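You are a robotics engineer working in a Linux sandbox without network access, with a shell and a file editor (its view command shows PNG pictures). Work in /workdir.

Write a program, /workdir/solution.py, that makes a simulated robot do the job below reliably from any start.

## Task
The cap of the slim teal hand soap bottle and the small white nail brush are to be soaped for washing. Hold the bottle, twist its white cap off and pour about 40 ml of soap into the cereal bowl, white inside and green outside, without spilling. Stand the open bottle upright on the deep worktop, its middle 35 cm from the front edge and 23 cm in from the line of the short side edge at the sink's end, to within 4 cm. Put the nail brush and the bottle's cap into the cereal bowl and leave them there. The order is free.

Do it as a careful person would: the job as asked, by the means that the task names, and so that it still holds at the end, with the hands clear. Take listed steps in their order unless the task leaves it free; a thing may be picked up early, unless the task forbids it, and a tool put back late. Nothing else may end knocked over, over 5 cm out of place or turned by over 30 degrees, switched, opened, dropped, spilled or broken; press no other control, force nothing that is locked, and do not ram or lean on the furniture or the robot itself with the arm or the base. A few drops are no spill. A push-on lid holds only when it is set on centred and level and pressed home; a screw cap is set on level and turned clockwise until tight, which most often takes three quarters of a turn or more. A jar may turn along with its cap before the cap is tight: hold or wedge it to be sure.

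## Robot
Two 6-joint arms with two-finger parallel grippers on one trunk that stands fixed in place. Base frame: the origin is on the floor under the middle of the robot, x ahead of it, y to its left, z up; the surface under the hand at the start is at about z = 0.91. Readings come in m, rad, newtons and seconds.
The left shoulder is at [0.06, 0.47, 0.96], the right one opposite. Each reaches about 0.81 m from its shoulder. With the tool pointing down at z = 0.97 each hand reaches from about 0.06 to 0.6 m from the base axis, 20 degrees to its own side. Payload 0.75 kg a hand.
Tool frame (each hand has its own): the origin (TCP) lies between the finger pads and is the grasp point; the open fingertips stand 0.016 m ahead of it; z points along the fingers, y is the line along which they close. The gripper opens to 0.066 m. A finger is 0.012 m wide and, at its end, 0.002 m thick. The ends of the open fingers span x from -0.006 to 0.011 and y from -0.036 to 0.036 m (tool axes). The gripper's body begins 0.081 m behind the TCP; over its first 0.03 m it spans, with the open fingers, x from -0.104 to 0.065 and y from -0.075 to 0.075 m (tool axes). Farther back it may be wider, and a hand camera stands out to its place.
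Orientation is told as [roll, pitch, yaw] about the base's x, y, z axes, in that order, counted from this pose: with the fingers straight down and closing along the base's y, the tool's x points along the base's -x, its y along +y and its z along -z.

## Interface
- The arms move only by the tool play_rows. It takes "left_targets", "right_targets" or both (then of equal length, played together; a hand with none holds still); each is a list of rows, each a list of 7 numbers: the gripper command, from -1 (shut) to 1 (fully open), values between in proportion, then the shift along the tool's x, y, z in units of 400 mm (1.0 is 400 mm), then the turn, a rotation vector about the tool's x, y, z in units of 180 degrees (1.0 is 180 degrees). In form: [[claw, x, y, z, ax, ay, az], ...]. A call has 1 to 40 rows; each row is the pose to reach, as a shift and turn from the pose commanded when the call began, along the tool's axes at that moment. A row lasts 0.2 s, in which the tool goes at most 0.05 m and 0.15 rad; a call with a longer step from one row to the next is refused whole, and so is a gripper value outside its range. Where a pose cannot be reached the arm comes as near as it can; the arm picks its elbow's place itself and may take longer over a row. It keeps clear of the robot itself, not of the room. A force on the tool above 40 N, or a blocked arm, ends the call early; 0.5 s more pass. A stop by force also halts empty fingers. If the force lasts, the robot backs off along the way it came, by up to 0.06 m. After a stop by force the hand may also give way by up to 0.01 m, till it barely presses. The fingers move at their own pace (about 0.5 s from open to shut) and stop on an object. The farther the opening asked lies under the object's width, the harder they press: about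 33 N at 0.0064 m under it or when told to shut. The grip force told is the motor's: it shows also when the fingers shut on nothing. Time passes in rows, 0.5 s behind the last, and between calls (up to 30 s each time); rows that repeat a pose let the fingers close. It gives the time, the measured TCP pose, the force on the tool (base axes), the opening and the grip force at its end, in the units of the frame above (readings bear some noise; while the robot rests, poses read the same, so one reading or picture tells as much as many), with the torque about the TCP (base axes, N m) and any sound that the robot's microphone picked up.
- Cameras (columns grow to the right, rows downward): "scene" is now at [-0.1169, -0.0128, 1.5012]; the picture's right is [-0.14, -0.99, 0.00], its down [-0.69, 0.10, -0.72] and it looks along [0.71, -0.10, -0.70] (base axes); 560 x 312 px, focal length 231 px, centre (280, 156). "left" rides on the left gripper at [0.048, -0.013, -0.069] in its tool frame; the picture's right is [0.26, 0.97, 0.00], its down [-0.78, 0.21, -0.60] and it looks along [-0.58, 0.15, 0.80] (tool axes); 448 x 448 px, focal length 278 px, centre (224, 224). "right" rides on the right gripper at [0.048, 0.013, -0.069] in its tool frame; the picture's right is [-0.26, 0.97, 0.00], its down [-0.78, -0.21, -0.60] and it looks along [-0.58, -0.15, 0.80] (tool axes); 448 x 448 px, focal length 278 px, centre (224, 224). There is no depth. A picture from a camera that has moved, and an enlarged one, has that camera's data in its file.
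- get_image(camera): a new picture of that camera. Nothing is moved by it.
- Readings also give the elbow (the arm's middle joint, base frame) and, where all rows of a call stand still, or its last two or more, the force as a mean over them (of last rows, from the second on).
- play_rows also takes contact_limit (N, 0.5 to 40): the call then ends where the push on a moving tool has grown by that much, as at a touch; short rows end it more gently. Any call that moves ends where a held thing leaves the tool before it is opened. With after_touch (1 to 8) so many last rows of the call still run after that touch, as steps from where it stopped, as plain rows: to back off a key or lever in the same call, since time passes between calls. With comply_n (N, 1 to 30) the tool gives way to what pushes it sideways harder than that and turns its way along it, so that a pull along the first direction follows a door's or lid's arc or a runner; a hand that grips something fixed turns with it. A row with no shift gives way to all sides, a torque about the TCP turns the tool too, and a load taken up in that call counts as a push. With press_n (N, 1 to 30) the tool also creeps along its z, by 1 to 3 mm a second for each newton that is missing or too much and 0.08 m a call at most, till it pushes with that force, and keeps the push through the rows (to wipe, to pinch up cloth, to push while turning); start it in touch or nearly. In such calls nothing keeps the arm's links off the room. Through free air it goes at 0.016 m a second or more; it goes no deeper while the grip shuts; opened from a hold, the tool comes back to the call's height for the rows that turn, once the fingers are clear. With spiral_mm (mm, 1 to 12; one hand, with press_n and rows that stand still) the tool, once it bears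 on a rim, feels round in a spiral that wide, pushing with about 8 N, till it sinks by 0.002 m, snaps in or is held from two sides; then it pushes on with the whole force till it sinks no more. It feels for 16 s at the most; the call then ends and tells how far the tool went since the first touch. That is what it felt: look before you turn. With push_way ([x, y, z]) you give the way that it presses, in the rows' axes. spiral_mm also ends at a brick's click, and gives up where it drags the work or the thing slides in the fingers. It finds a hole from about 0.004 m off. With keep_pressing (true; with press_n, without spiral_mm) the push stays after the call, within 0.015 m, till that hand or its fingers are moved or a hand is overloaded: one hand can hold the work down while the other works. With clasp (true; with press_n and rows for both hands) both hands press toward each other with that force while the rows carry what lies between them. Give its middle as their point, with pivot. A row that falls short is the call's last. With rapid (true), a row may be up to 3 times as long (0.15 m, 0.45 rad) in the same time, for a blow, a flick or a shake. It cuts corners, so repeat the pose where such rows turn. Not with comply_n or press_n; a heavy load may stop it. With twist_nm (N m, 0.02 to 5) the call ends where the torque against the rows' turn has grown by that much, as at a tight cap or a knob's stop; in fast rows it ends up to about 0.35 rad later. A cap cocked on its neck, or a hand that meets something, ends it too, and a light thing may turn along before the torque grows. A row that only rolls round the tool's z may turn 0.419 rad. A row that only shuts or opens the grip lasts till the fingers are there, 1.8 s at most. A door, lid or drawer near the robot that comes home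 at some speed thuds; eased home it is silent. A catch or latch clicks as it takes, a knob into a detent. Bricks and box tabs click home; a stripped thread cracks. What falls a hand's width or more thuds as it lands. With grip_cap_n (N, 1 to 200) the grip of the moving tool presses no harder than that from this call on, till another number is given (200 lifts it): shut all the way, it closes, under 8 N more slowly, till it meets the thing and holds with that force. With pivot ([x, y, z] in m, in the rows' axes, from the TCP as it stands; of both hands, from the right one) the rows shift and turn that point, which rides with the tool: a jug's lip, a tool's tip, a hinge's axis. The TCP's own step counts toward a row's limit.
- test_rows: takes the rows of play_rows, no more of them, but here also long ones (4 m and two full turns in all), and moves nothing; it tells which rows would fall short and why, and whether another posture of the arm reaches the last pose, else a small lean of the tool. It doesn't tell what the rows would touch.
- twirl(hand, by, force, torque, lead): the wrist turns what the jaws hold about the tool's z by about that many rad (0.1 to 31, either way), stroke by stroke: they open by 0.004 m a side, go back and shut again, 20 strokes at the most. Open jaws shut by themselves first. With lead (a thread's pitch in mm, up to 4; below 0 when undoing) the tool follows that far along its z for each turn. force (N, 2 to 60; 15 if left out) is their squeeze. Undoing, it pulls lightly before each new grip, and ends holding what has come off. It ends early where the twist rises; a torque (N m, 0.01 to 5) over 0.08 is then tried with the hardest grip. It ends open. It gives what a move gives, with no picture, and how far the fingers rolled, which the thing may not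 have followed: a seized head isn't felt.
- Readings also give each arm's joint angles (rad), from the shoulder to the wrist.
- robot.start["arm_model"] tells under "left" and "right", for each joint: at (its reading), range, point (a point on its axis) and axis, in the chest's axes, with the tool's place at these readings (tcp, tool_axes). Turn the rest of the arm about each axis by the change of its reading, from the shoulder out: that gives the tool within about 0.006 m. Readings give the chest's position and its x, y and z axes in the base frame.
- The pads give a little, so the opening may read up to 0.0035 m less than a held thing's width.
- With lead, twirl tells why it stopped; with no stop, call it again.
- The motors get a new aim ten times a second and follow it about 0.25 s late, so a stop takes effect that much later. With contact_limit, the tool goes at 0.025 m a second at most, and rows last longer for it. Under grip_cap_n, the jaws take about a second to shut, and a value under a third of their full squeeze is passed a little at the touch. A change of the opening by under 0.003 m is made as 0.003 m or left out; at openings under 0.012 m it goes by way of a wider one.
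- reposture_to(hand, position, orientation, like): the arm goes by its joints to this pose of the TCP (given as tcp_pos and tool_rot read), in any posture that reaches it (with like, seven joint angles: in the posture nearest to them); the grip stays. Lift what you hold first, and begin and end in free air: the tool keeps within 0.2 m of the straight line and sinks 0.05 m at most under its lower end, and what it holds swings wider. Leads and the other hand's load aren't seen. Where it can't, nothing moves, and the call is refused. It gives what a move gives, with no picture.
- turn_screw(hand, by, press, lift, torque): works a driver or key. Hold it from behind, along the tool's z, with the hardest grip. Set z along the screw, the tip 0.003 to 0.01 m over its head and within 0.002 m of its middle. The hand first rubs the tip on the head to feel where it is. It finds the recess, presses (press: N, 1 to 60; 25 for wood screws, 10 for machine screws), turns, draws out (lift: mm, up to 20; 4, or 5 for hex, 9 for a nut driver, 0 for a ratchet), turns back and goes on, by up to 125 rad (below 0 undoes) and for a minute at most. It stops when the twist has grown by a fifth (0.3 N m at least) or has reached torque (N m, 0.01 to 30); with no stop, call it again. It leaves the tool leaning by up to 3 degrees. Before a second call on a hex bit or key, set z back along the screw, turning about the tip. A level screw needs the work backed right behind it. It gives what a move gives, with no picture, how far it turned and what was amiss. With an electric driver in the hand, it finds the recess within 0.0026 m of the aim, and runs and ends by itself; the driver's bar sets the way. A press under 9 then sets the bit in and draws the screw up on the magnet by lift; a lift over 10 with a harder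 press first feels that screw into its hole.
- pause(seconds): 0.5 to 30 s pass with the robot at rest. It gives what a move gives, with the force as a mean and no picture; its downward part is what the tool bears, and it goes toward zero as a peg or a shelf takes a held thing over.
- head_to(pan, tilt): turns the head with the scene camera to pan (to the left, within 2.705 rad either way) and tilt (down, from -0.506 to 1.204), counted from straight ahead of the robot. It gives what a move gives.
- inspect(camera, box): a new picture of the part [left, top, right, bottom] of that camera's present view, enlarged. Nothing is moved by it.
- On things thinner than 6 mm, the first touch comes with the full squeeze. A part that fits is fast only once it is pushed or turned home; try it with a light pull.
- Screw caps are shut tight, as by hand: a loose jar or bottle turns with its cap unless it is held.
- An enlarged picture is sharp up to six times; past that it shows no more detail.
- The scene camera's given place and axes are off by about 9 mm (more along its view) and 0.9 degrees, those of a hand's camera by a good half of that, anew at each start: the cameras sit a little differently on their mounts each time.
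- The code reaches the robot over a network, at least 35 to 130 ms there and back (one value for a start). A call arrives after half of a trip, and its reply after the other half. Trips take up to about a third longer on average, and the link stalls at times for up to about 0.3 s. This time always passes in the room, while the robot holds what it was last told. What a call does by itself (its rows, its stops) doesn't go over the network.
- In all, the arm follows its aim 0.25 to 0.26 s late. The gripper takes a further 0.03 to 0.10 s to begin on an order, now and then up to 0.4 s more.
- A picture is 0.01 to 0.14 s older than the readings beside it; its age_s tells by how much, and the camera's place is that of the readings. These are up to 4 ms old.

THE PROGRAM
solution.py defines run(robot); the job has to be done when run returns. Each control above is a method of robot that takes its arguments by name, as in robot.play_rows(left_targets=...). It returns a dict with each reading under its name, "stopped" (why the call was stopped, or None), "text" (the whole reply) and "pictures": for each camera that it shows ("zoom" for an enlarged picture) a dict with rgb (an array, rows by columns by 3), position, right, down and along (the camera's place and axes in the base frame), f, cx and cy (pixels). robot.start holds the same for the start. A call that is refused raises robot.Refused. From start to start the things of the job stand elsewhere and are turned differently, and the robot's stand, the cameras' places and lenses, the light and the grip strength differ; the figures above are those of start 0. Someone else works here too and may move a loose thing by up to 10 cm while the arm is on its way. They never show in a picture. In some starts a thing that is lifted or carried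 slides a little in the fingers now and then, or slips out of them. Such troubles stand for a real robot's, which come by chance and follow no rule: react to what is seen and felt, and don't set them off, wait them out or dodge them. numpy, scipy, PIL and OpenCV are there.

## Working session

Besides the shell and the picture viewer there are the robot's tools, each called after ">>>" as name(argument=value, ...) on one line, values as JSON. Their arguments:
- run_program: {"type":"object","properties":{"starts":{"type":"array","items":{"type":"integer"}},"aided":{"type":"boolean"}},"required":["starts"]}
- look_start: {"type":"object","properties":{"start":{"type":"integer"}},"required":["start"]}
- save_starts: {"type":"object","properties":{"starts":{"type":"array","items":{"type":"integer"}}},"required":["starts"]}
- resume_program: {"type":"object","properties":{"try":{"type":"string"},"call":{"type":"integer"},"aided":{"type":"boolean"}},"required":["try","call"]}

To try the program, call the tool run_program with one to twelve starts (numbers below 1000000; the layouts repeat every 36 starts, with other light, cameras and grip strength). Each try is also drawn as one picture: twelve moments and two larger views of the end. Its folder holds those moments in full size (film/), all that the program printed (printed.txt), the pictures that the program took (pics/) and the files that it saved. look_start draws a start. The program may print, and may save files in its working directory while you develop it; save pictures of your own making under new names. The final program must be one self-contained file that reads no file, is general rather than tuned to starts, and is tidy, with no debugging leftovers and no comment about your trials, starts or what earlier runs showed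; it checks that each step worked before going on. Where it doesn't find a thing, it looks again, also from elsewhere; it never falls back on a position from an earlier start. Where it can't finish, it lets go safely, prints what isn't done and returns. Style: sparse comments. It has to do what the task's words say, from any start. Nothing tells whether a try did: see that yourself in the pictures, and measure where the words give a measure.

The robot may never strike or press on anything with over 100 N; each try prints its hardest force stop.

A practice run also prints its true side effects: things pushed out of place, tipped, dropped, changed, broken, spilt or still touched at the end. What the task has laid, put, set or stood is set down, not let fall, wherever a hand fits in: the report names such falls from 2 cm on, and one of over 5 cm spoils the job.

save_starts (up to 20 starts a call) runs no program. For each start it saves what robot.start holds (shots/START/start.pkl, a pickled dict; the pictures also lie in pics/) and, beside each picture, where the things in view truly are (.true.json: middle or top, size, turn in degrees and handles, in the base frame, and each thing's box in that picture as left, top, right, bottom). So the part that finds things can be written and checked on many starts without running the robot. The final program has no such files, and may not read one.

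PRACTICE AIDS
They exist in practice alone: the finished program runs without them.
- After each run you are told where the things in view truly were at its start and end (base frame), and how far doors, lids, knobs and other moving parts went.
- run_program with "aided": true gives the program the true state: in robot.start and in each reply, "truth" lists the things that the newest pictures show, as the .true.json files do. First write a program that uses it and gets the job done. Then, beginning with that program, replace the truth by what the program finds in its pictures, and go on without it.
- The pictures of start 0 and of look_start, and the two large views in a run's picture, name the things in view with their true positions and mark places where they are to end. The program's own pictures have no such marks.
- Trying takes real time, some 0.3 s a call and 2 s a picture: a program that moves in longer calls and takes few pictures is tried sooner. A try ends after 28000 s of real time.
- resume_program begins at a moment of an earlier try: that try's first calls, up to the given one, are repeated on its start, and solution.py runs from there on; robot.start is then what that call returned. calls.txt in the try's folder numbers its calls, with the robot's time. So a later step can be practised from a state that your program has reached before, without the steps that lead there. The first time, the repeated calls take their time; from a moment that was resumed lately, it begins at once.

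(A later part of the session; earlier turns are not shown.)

```bash
cd /workdir && cat src/b_arm.py src/c_cam.py dev.py mont.py && cat t6.py
```

```text
JOINT_FRICTION = np.array([0.003, 0.0145, 0.0075, 0.004, 0.004, 0.004])


def joint_sag(q):
    return np.array([0, 0.012 + 0.018 * np.sin(q[1] + ELBOW_OFFSET), 0.009, 0, 0.001, 0])


class Arm:
    """One arm: where it is, where it is meant to be, and the lead its soft joints need."""

    def __init__(self, hand, state):
        self.hand, self.state = hand, state
        self.zero = np.zeros(6)
        self.lean = np.zeros(6)
        self.trim = np.zeros(6)
        self.command = self.reading()
        self.aim = self.joints()
        self.grip = 1.0

    def reading(self):
        R = Rotation.from_euler("xyz", self.state[self.hand + "_tool_rot"]).as_matrix()
        return Pose(self.state[self.hand + "_tcp_pos"], R @ TOOL_DOWN)

    def joints(self):
        return np.delete(np.array(self.state[self.hand + "_joint angles"], float), 2) + self.zero

    def error(self):
        """Takes poses as the motors read them to where they truly are."""
        q = self.joints()
        return arm_points(self.hand, q)[2] * arm_points(self.hand, q - self.zero)[2].inv()

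    def pose(self):
        return self.error() * self.reading()

    def aimed(self):
        return arm_points(self.hand, self.aim)[2]

    def width(self):
        return self.state[self.hand + "_width"]

    def led(self, q):
        motor = q - self.zero - joint_sag(q) + JOINT_FRICTION * self.lean + self.trim
        return arm_points(self.hand, np.clip(motor, JOINT_LOW + 0.005, JOINT_HIGH - 0.005))[2]

    def commands(self, joint_path):
        out = [self.command]
        for q in joint_path:
            self.lean = np.clip(self.lean + (q - self.aim) / 0.002, -1, 1)
            self.trim *= np.exp(-np.abs(q - self.aim) / 0.3)
            self.aim = np.array(q)
            out.append(self.led(q))
        return through(out, 0.048, 0.144)

    def rows(self, poses):
        back = self.command.inv()
        steps = [back * p for p in poses]
        return [[float(self.grip), *map(float, s.p / 0.4), *map(float, rot_vector(s.R) / np.pi)] for s in steps]

    def resume_from_reading(self):
        self.command, self.aim = self.reading(), self.joints()
        self.lean, self.trim = np.zeros(6), np.zeros(6)


class Blocked(Exception):
    pass


class Body:
    """The robot's controls, in true base coordinates."""

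    def __init__(self, robot):
        self.robot = robot
        self.state = dict(robot.start)
        self.arms = {h: Arm(h, self.state) for h in HANDS}

    def call(self, control, **arguments):
        reply = getattr(self.robot, control)(**arguments)
        self.state.update(reply)
        return reply

    def play(self, joint_paths, **options):
        """Plays joint paths as rows; returns why the robot stopped short, or None."""
        paths = {h: self.arms[h].commands(q) for h, q in joint_paths.items()}
        n = max(len(p) for p in paths.values())
        paths = {h: p + [p[-1]] * (n - len(p)) for h, p in paths.items()}
        for i in range(0, n, 40):
            rows = {h + "_targets": self.arms[h].rows(p[i:i + 40]) for h, p in paths.items()}
            stopped = self.call("play_rows", **rows, **options)["stopped"]
            for h, p in paths.items():
                self.arms[h].command = p[i:i + 40][-1]
                if stopped:
                    self.arms[h].resume_from_reading()
            if stopped:
                return stopped
        return None

    def move(self, hand, *poses, step=0.03, angle=0.11, **options):
        arm = self.arms[hand]
        path = follow_joints(hand, arm.aim, through([arm.aimed(), *poses], step, angle))
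        if path is None:
            raise Blocked(f"the {hand} arm can't follow its path")
        return self.play({hand: path}, **options)

    def settle(self, hand, tolerance=0.0015, tries=3):
        """Takes up what lag is left, joint by joint."""
        arm = self.arms[hand]
        for _ in range(tries):
            now, goal = arm.pose(), arm.aimed()
            if np.linalg.norm(goal.p - now.p) < tolerance and np.linalg.norm(rot_vector(goal.R @ now.R.T)) < 0.012:
                return
            q = follow_joints(hand, arm.joints(), [now])
            lag = arm.aim - (arm.joints() if q is None or abs(arm.aim[4]) < 0.1 else q[0])
            lag[np.abs(lag) < 0.0012] = 0
            if abs(arm.aim[4]) < 0.1:
                lag[3], lag[5] = 0, lag[3] + lag[5]
            arm.trim = np.clip(arm.trim + lag * np.where(lag * arm.lean > 0, 0.9, 0.5), -0.04, 0.04)
            arm.lean = np.where(lag == 0, arm.lean, np.sign(lag))
            self.play({hand: [arm.aim]})

    def set_grip(self, hand, width, **options):
        arm = self.arms[hand]
        arm.grip = float(np.clip(2 * width / FULL_OPENING - 1, -1, 1))
        self.call("play_rows", **{hand + "_targets": arm.rows([arm.command] * 2)}, **options)
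        return arm.width()

    def reposture(self, hand, q):
        arm = self.arms[hand]
        arm.lean, arm.trim = np.sign(q - arm.aim), np.zeros(6)
        pose = arm.led(q)
        angles = Rotation.from_matrix(pose.R @ TOOL_DOWN).as_euler("xyz")
        stopped = self.call("reposture_to", hand=hand, position=[float(a) for a in pose.p],
                            orientation=[float(a) for a in angles],
                            like=[float(a) for a in np.insert(q - arm.zero, 2, 0.0)])["stopped"]
        arm.command, arm.aim = pose, np.array(q)
        if stopped:
            arm.resume_from_reading()
        return stopped


class View:
    """A picture and the pose of its camera (axes: right, down, along)."""

    def __init__(self, picture):
        self.rgb = np.asarray(picture["rgb"], np.float32)
        self.f = float(picture["f"])
        self.centre = np.array([picture["cx"], picture["cy"]], float) - 0.5
        U, _, Vt = np.linalg.svd(np.array([picture["right"], picture["down"], picture["along"]], float).T)
        self.pose = Pose(picture["position"], U @ Vt)
        self.size = np.array(self.rgb.shape[1::-1])

    def project(self, points):
        c = (np.asarray(points, float) - self.pose.p) @ self.pose.R
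        return self.centre + self.f * c[..., :2] / np.maximum(c[..., 2:], 1e-3)

    def rays(self, pixels):
        d = (np.asarray(pixels, float) - self.centre) / self.f
        return np.concatenate([d, np.ones_like(d[..., :1])], -1) @ self.pose.R.T

    def on_level(self, pixels, z):
        d = self.rays(pixels)
        return self.pose.p + d * (z - self.pose.p[2]) / np.minimum(d[..., 2:], -1e-3)

    def shows(self, points, margin=0):
        uv = self.project(points)
        return np.all((uv >= margin) & (uv <= self.size - 1 - margin), -1)

    def pixels_per_metre(self, point):
        return self.f / max((point - self.pose.p) @ self.pose.R[:, 2], 0.02)

    def read(self, image, points):
        return sample(image, self.project(points))


def sample(image, uv):
    uv = np.asarray(uv, np.float32)
    flat = uv.reshape(-1, 2)
    n = len(flat)
    grid = np.resize(flat, ((n + 1023) // 1024, 1024, 2))
    out = cv2.remap(image, grid, None, cv2.INTER_LINEAR, borderMode=cv2.BORDER_REPLICATE)
    return out.reshape(-1, *image.shape[2:])[:n].reshape(uv.shape[:-1] + image.shape[2:])


def blur(image, sigma):
    return cv2.GaussianBlur(np.asarray(image, np.float32), (0, 0), sigma)


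def room_rotation(views, reach):
    """The turn, in base axes, that makes the straight lines in the views plumb, level and square."""
    normals, middles, lengths = [], [], []
    for view in views:
        grey = np.log(blur(view.rgb.mean(2), 0.6) + 12)
        grey = np.clip(128 + 220 * (grey - blur(grey, 12)), 0, 255).astype(np.uint8)
        found = cv2.createLineSegmentDetector().detect(cv2.resize(grey, None, fx=2, fy=2,
                                                                  interpolation=cv2.INTER_CUBIC))[0]
        if found is None:
            continue
        ends = (found.reshape(-1, 2, 2) - 0.5) / 2
        length = np.linalg.norm(ends[:, 0] - ends[:, 1], axis=1)
        rays = view.rays(ends[length > 12])
        normals.append(np.cross(rays[:, 0], rays[:, 1]))
        middles.append(rays.sum(1))
        lengths.append(length[length > 12])
    if not normals:
        return None
    n, m, length = np.vstack(normals), np.vstack(middles), np.concatenate(lengths)
    n /= np.linalg.norm(n, axis=1)[:, None]
    m /= np.linalg.norm(m, axis=1)[:, None]
    noise = 0.0015 + 0.25 / length ** 1.1

    def misfit(w):
        R = turn_vector(w)
        slant = (n @ R.T) / np.sqrt(1.02 - (m @ R.T) ** 2)
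        return np.abs(slant).min(1)

    def cost(w, slack):
        return -np.sum(np.sqrt(length) / (1 + (misfit(w) / (noise + slack)) ** 2))

    steps = np.linspace(-reach, reach, 7)
    starts = sorted(([a, b, c] for a in steps for b in steps for c in steps), key=lambda w: cost(w, reach / 6))
    fits = []
    for w in starts[:4]:
        for slack in (reach / 10, 0.0):
            w = simplex_search(lambda x: cost(x, slack), w, [reach / 10] * 3)
        fits.append(w)
    w = min(fits, key=lambda x: cost(x, 0.0))
    if np.sum(misfit(w) < noise) < 15 or np.abs(w).max() > 1.3 * reach:
        return None
    return turn_vector(w)


def simplex_search(cost, start, steps, calls=400):
    start, steps = np.asarray(start, float), np.asarray(steps, float)
    corners = np.vstack([np.zeros(len(start)), np.eye(len(start))])
    fit = minimize(lambda x: cost(start + x * steps), corners[0], method="Nelder-Mead",
                   options={"initial_simplex": corners, "xatol": 0.02, "fatol": 1e9, "maxfev": calls})
    return start + fit.x * steps
import cv2,json,glob,pickle,numpy as np
def load(f):
    j=json.load(open(f[:-4]+'.json')); p={k:(np.array(v,float) if isinstance(v,list) else v) for k,v in j.items()}
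    p['rgb']=cv2.imread(f)[:,:,::-1].copy(); return p
def proj(p,P):
    d=np.asarray(P,float)-p['position']; z=d@p['along']
    return np.stack([p['cx']+p['f']*(d@p['right'])/z, p['cy']+p['f']*(d@p['down'])/z],-1)
def ray(p,uv):
    uv=np.asarray(uv,float); return p['along']+((uv[...,:1]-p['cx'])*p['right']+(uv[...,1:]-p['cy'])*p['down'])/p['f']
def onz(p,uv,z):
    d=ray(p,uv); return p['position']+d*((z-p['position'][2])/d[...,2:])
def circ(c,r,n=200):
    a=np.linspace(0,2*np.pi,n); return np.array(c)+r*np.stack([np.cos(a),np.sin(a),0*a],1)
def draw(im,uv,k,col):
    cv2.polylines(im,[np.round((uv*k-0.5)*8).astype(np.int32)],False,col,1,cv2.LINE_AA,3)
import sys,cv2,numpy as np
def mont(files,out,cols=3,scale=1.0):
    ims=[cv2.imread(f) for f in files]
    ims=[cv2.resize(i,None,fx=scale,fy=scale,interpolation=cv2.INTER_CUBIC if scale>1 else cv2.INTER_AREA) for i in ims]
    h=max(i.shape[0] for i in ims); w=max(i.shape[1] for i in ims)
    rows=(len(ims)+cols-1)//cols
    M=np.zeros((rows*h,cols*w,3),np.uint8)
    for k,i in enumerate(ims):
        i=i.copy()
        lab='/'.join(files[k].split('/')[-3:])
        cv2.putText(i,lab,(3,12),0,0.4,(0,255,255),1)
        M[k//cols*h:k//cols*h+i.shape[0],k%cols*w:k%cols*w+i.shape[1]]=i
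    cv2.imwrite(out,M)
if __name__=='__main__':
    mont(sys.argv[4:],sys.argv[1],int(sys.argv[2]),float(sys.argv[3]))
import pickle,glob,json
exec(open('src/a_kin.py').read());exec(open('src/c_cam.py').read())
np.set_printoptions(suppress=True,linewidth=170,precision=2)
res={}
for run in sorted(glob.glob('runs/011_*')):
    T,shots,log=pickle.load(open(run+'/log.pkl','rb'))
    for h in HANDS:
        L=[l for l in log if l[0]==h]; obs=[]
        for _,q,p,R,pic,tr in L:
            v=View(pic); C=room_rotation([v],0.13)
            if C is not None: obs.append((q,C,v))
        def f(x):
            out=[]
            for q,C,v in obs:
                E=arm_points(h,q+x[:6])[2].R@arm_points(h,q)[2].R.T
                out+=list(rot_vector(E@v.pose.R@turn_vector(x[6:])@v.pose.R.T@C.T)/0.004)
            return np.r_[out,x[:6]/0.05,x[6:]/0.01]
        s=least_squares(f,np.zeros(9),loss='soft_l1')
        r=np.degrees(s.fun[:-9]*0.004).reshape(-1,3)
        print(run[5:],h,len(obs),np.degrees(s.x),'res',np.linalg.norm(r,axis=1))
        d=np.array([arm_points(h,q+s.x[:6])[2].p-arm_points(h,q)[2].p for q,C,v in obs])*1000
        print('      tip shift',d.mean(0),d.std(0))
        res[run,h]=s.x
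pickle.dump(res,open('off.pkl','wb'))
```

View /workdir/start0/pics/000_scene.png

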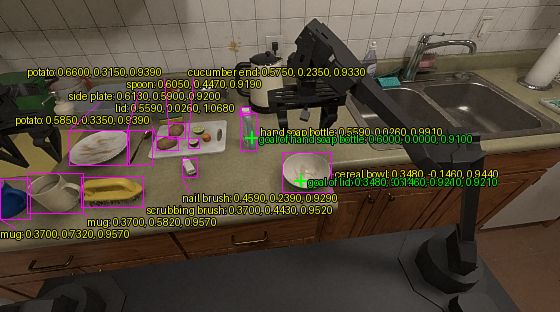

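```bash
cd /workdir && ls runs/011_start10 runs/011_start10/pics | head -80; cat e5.py; cat shots/0/pics/000_scene.true.json 2>/dev/null | head -60; ls shots/0 shots/0/pics
```

```text
runs/011_start10:
calls.txt
film
film.png
log.pkl
pics
printed.txt
solution.py

runs/011_start10/pics:
000_left.json
000_left.png
000_right.json
000_right.png
000_scene.json
000_scene.png
004_scene.json
004_scene.png
005_zoom.json
005_zoom.png
006_zoom.json
006_zoom.png
007_zoom.json
007_zoom.png
008_zoom.json
008_zoom.png
014_left.json
014_left.png
020_left.json
020_left.png
026_left.json
026_left.png
031_left.json
031_left.png
035_left.json
035_left.png
039_left.json
039_left.png
045_left.json
045_left.png
048_left.json
048_left.png
052_left.json
052_left.png
056_right.json
056_right.png
062_right.json
062_right.png
066_right.json
066_right.png
070_right.json
070_right.png
074_right.json
074_right.png
079_right.json
079_right.png
085_right.json
085_right.png
088_right.json
088_right.png
094_right.json
094_right.png
import pickle
def run(robot):
    B=Body(robot); rng=np.random.default_rng(2); log=[]
    T={t['name']:t for t in robot.start['truth']}
    park={h:Pose([0.25,0.5*SIDE[h],1.16],tool_axes(0,1.4)) for h in HANDS}
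    for h in HANDS: B.move(h,park[h])
    B.call('head_to',pan=0.0,tilt=0.75)
    r=B.call('get_image',camera='scene'); S=View(r['pictures']['scene'])
    T.update({t['name']:t for t in r['truth']})
    def z(P,k):
        u,v=S.project(P); r=B.call('inspect',camera='scene',box=[float(x) for x in (u-280/k,v-156/k,u+280/k,v+156/k)])
        return r['pictures']['zoom']
    shots={'scene':r['pictures']['scene'],'wide':z([0.48,T['deep worktop']['top'][1]-0.4,0.93],2.1)}
    for n in ('hand soap bottle','cereal bowl','nail brush'): shots[n]=z(T[n]['centre'],5)
    errs=[]
    for h in HANDS:
        a=B.arms[h]
        for k in range(9):
            while True:
                P=Pose([rng.uniform(.28,.5),SIDE[h]*rng.uniform(-.05,.3),rng.uniform(1.14,1.2)],tool_axes(-SIDE[h]*rng.uniform(-0.2,1.3),rng.uniform(0.2,1.5)))
                P=Pose(P.p,P.R@turn(UP,rng.normal(0,0.4)))
                q=follow_joints(h,a.aim,between(a.aimed(),P))
                if q is not None and min(joint_margin(x) for x in q)>0.1 and q[:,2].min()>0.5: break
            s=B.move(h,P)
            if s: print(s)
            e=a.pose().p-P.p; B.settle(h); errs.append(np.r_[e,a.pose().p-P.p])
            r=B.call('get_image',camera=h)
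            log.append((h,a.joints(),a.reading().p,a.reading().R,r['pictures'][h],r['truth']))
        B.reposture(h,solve_arm(h,park[h])[0])
    print('rms err after move / settle',np.round(1000*np.sqrt(np.mean(np.square(errs),0)),1),np.round(1000*np.abs(errs).max(0),1))
    pickle.dump((T,shots,log),open('log.pkl','wb'))
{"time_s": 0.0, "things": [{"name": "hand soap bottle", "centre": [0.559, 0.026, 0.991], "size": [0.06, 0.033, 0.162], "yaw": -150.0, "tilt": 0, "foot_top_z": [0.91, 1.072], "box": [240, 113, 256, 150]}, {"name": "cereal bowl", "centre": [0.348, -0.146, 0.944], "size": [0.15, 0.148, 0.068], "yaw": -174.0, "tilt": 0, "foot_top_z": [0.91, 0.978], "box": [282, 152, 331, 192]}, {"name": "deep worktop", "top": [0.64, 0.42, 0.91], "size": [1.26, 0.74], "yaw": -90.0}, {"name": "nail brush", "centre": [0.459, 0.239, 0.929], "size": [0.072, 0.028, 0.038], "yaw": -154.0, "tilt": 0, "foot_top_z": [0.91, 0.948], "box": [182, 158, 197, 177]}, {"name": "lid", "centre": [0.559, 0.026, 1.068], "size": [0.027, 0.027, 0.015], "yaw": -150.0, "tilt": 0, "foot_top_z": [1.06, 1.075], "box": [241, 107, 250, 115]}, {"name": "scrubbing brush", "centre": [0.37, 0.443, 0.952], "size": [0.163, 0.063, 0.084], "yaw": -90.0, "tilt": 0, "foot_top_z": [0.91, 0.994], "handles": [[0.37, 0.453, 0.985]], "box": [81, 177, 143, 207]}, {"name": "mug", "centre": [0.37, 0.582, 0.957], "size": [0.116, 0.078, 0.095], "yaw": -90.0, "tilt": 0, "foot_top_z": [0.91, 1.005], "handles": [[0.37, 0.528, 0.965]], "box": [27, 173, 83, 213]}, {"name": "mug", "centre": [0.37, 0.732, 0.957], "size": [0.116, 0.078, 0.095], "yaw": -90.0, "tilt": 0, "foot_top_z": [0.91, 1.005], "handles": [[0.37, 0.678, 0.965]], "box": [0, 179, 30, 219]}, {"name": "potato", "centre": [0.585, 0.335, 0.939], "size": [0.076, 0.052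, 0.036], "yaw": -70.0, "tilt": 0, "foot_top_z": [0.921, 0.957], "box": [156, 136, 178, 150]}, {"name": "side plate", "centre": [0.613, 0.59, 0.92], "size": [0.2, 0.197, 0.02], "yaw": -90.0, "tilt": 0, "foot_top_z": [0.91, 0.93], "box": [69, 130, 129, 165]}, {"name": "spoon", "centre": [0.605, 0.447, 0.919], "size": [0.189, 0.039, 0.018], "yaw": -10.0, "tilt": 0, "foot_top_z": [0.91, 0.928], "handles": [[0.579, 0.451, 0.918]], "box": [127, 130, 152, 165]}, {"name": "cucumber end", "centre": [0.575, 0.235, 0.933], "size": [0.038, 0.038, 0.025], "yaw": -90.0, "tilt": 0, "foot_top_z": [0.921, 0.946], "box": [188, 138, 199, 148]}, {"name": "potato", "centre": [0.66, 0.315, 0.939], "size": [0.076, 0.052, 0.036], "yaw": -20.0, "tilt": 0, "foot_top_z": [0.921, 0.957], "box": [168, 123, 185, 138]}]}shots/0:
pics
start.pkl

shots/0/pics:
000_left.json
000_left.png
000_left.true.json
000_right.json
000_right.png
000_right.true.json
000_scene.json
000_scene.png
000_scene.true.json
```

```bash
cd /workdir && python3 mont.py v/a.png 3 1.0 runs/011_start{10,13,19,28}/pics/00{6,7,8}_zoom.png && python3 mont.py v/b.png 2 1.4 runs/011_start{10,13,19,28}/pics/005_zoom.png
```

```text
[ WARN:0@0.017] global loadsave.cpp:275 findDecoder imread_('runs/011_start13/pics/005_zoom.png'): can't open/read file: check file path/integrity
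[ WARN:0@0.017] global loadsave.cpp:275 findDecoder imread_('runs/011_start19/pics/005_zoom.png'): can't open/read file: check file path/integrity
Traceback (most recent call last):
  File "/workdir/mont.py", line 15, in <module>
    mont(sys.argv[4:],sys.argv[1],int(sys.argv[2]),float(sys.argv[3]))
    ~~~~^^^^^^^^^^^^^^^^^^^^^^^^^^^^^^^^^^^^^^^^^^^^^^^^^^^^^^^^^^^^^^
  File "/workdir/mont.py", line 4, in mont
    ims=[cv2.resize(i,None,fx=scale,fy=scale,interpolation=cv2.INTER_CUBIC if scale>1 else cv2.INTER_AREA) for i in ims]
         ~~~~~~~~~~^^^^^^^^^^^^^^^^^^^^^^^^^^^^^^^^^^^^^^^^^^^^^^^^^^^^^^^^^^^^^^^^^^^^^^^^^^^^^^^^^^^^^^^
cv2.error: OpenCV(4.12.0) /io/opencv/modules/imgproc/src/resize.cpp:4208: error: (-215:Assertion failed) !ssize.empty() in function 'resize'
```

View /workdir/v/a.png

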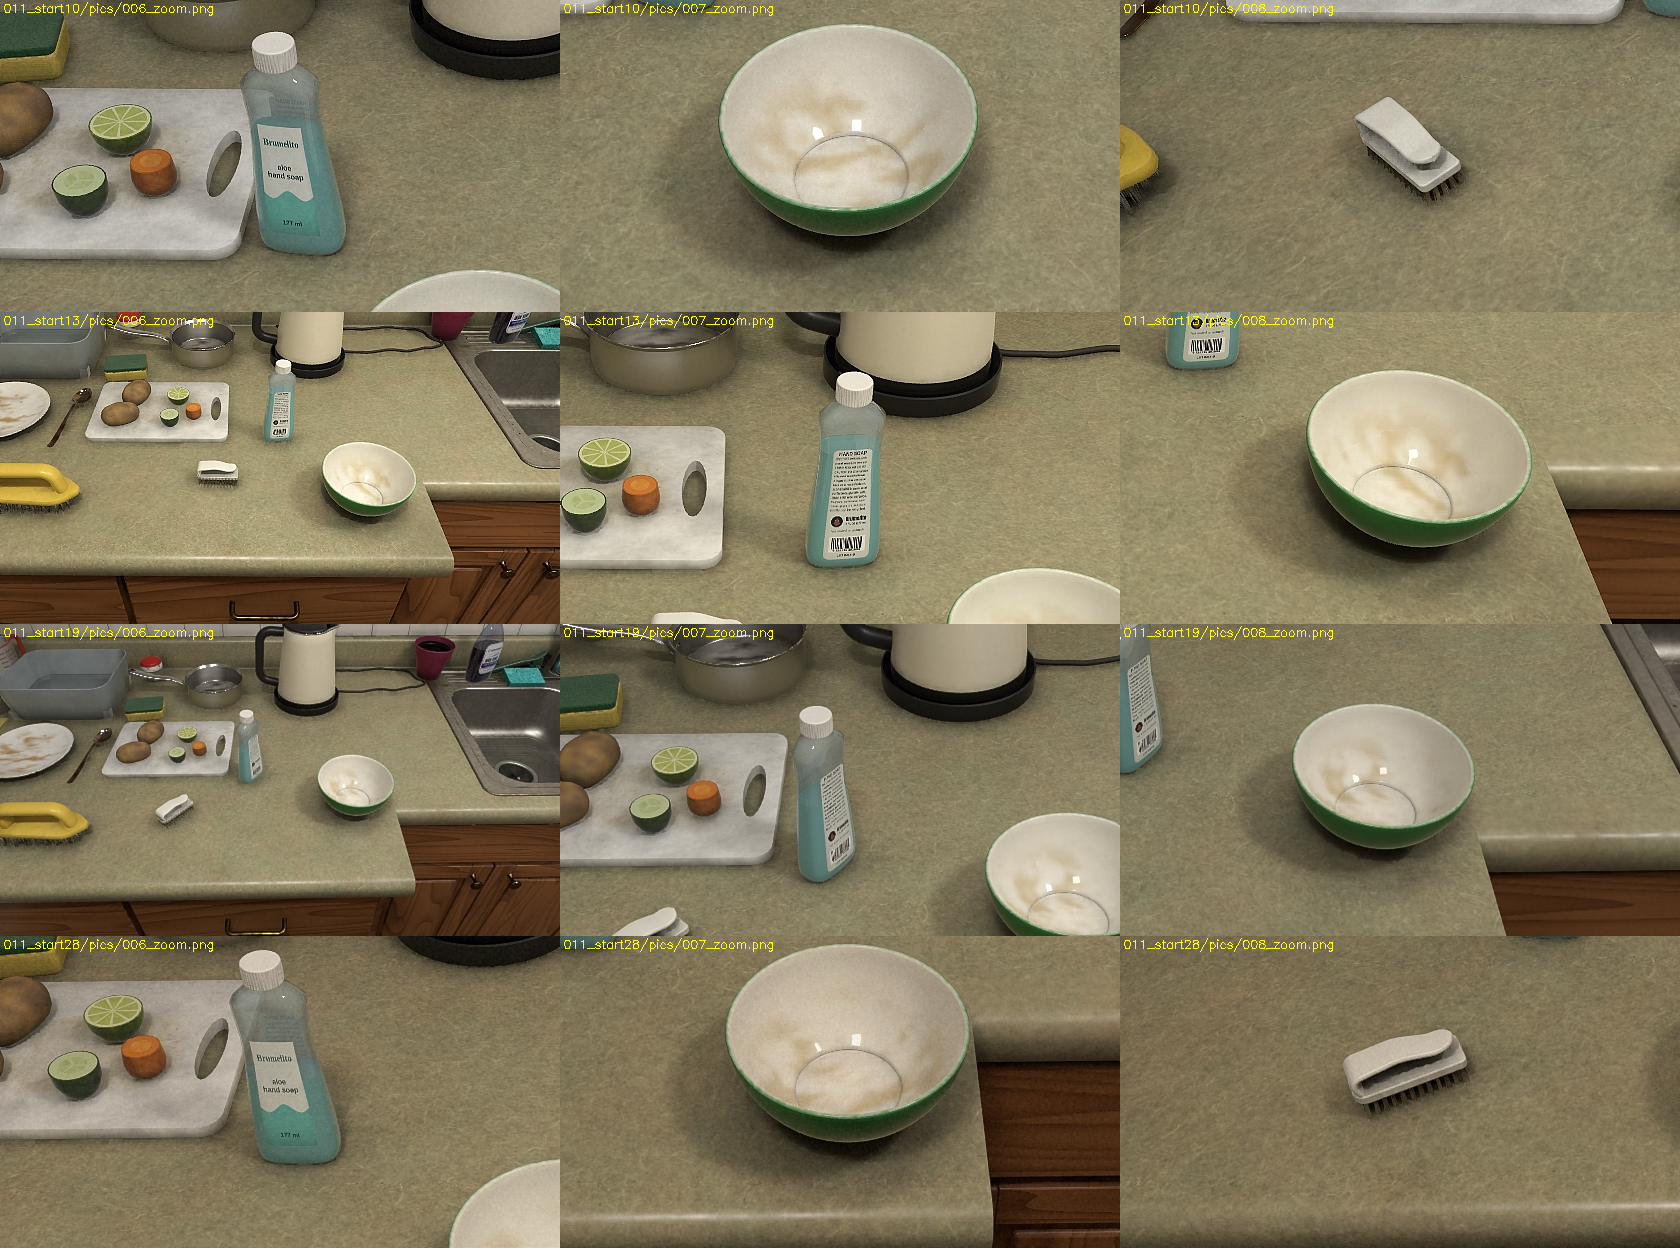

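View /workdir/v/b.png

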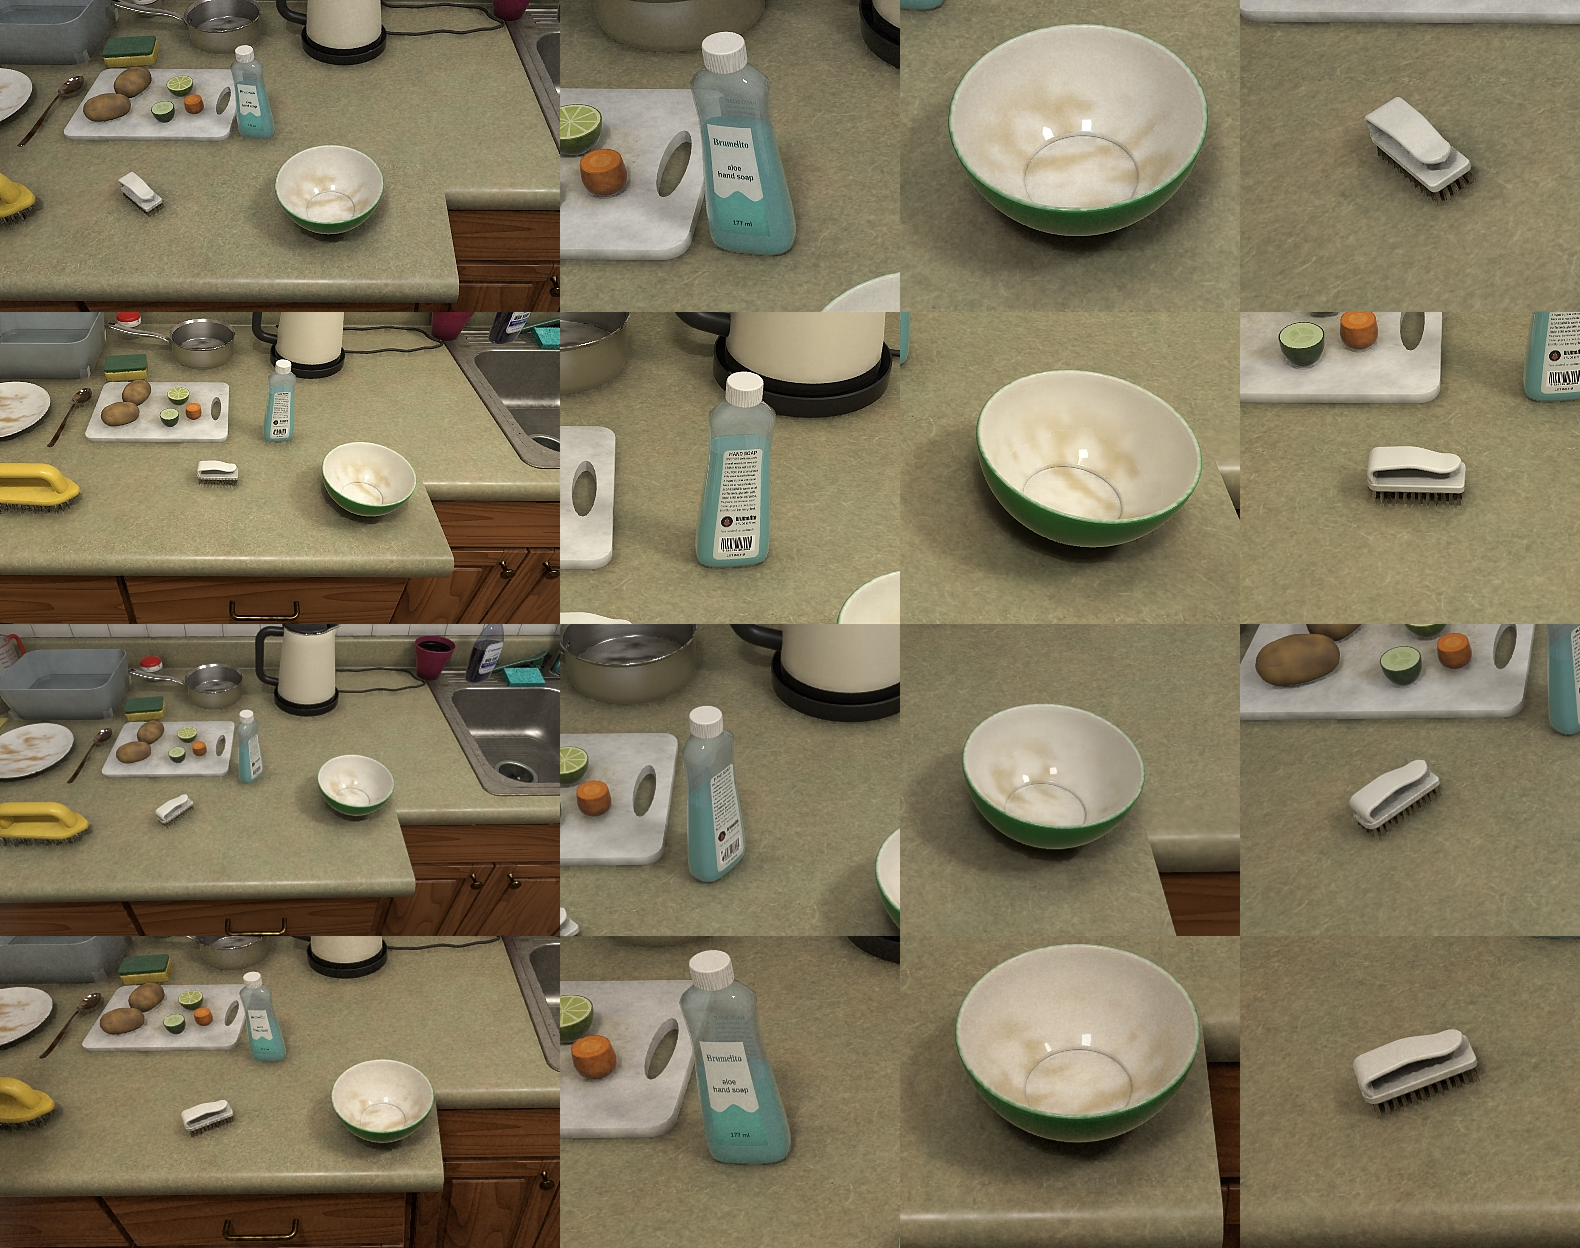

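```bash
cd /workdir && ls runs/005_start0/pics/*.png runs/005_start0/film | head -70; sed -n 1,80p runs/005_start0/solution.py | tail -5; grep -n "def run" -A45 runs/005_start0/solution.py
```

```text
runs/005_start0/pics/000_left.png
runs/005_start0/pics/000_right.png
runs/005_start0/pics/000_scene.png
runs/005_start0/pics/002_scene.png
runs/005_start0/pics/009_right.png
runs/005_start0/pics/010_zoom.png
runs/005_start0/pics/016_right.png
runs/005_start0/pics/022_right.png
runs/005_start0/pics/023_zoom.png
runs/005_start0/pics/025_zoom.png
runs/005_start0/pics/026_right.png
runs/005_start0/pics/028_zoom.png
runs/005_start0/pics/031_zoom.png
runs/005_start0/pics/033_zoom.png
runs/005_start0/pics/037_left.png
runs/005_start0/pics/038_zoom.png
runs/005_start0/pics/042_left.png
runs/005_start0/pics/048_left.png
runs/005_start0/pics/049_zoom.png
runs/005_start0/pics/050_right.png

runs/005_start0/film:
00_0s.png
01_1s.png
02_1s.png
03_6s.png
04_12s.png
05_18s.png
06_18s.png
07_24s.png
08_32s.png
09_39s.png
10_39s.png
11_42s.png
    return [Pose(a.p + (b.p - a.p) * k / n, turn_vector(w * k / n) @ a.R) for k in range(1, n + 1)]


def through(poses, step=0.02, angle=0.08):
    return [p for a, b in zip(poses, poses[1:]) for p in between(a, b, step, angle)]
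225:def run(robot):
226-    A=Arms(robot)
227-    A.note(robot.head_to(pan=0.0,tilt=0.72))
228-    A.scene=A.note(robot.get_image(camera='scene'))['pictures']['scene']
229-    b=truth(A,'hand soap bottle'); B=np.array(b['centre']); yaw=np.radians(30)
230-    G=Pose([B[0],B[1],1.0],tool_axes(yaw,0.35))
231-    pre=G.backed(0.09).shifted([0,0,0.02])
232-    A.reposture('right',pre.shifted([0,0,0.06]))
233-    A.move('right',pre); A.settle('right',pre); say(A,'pre','right')
234-    robot.get_image(camera='right'); zoom(A,pre.backed(0.05).p,3)
235-    A.move('right',G.backed(0.04),step=0.015); A.settle('right',G.backed(0.04)); robot.get_image(camera='right')
236-    A.move('right',G,step=0.01); A.settle('right',G); say(A,'at','right')
237-    robot.get_image(camera='right'); zoom(A,G.p,4)
238-    A.set_grip('right',0); zoom(A,G.p,4); say(A,'shut','right'); robot.get_image(camera='right')
239-    S=Pose([0.36,0.12,1.0],tool_axes(np.radians(60),0.35))
240-    A.move('right',G.shifted([0,0,0.04]),step=0.015); zoom(A,G.p,3); say(A,'lift','right')
241-    A.move('right',S.shifted([0,0,0.04]),step=0.025); zoom(A,S.p,3);say(A,'over','right')
242-    print(A.move('right',S.shifted([0,0,-0.01]),step=0.005,contact_limit=6)); zoom(A,S.p,3);say(A,'down','right')
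243-    L=np.array(truth(A,'lid')['centre'])
244-    C=Pose(L+[0,0,0.007],tool_axes(np.radians(-50-90),np.pi/2))
245-    A.move('left',C.shifted([0,0,0.06])); A.settle('left',C.shifted([0,0,0.06])); say(A,'above')
246-    robot.get_image(camera='left'); zoom(A,L,3)
247-    A.move('left',C.shifted([0,0,0.025])); A.settle('left',C.shifted([0,0,0.025]));robot.get_image(camera='left')
248-    A.move('left',C,step=0.008); A.settle('left',C); say(A,'oncap')
249-    robot.get_image(camera='left'); zoom(A,L,5);robot.get_image(camera='right')
```

```bash
cd /workdir && python3 mont.py v/a.png 3 1.1 runs/005_start0/pics/{010_zoom,023_zoom,038_zoom,049_zoom,009_right,026_right,037_left,048_left,050_right}.png
```

```text
(no output)
```

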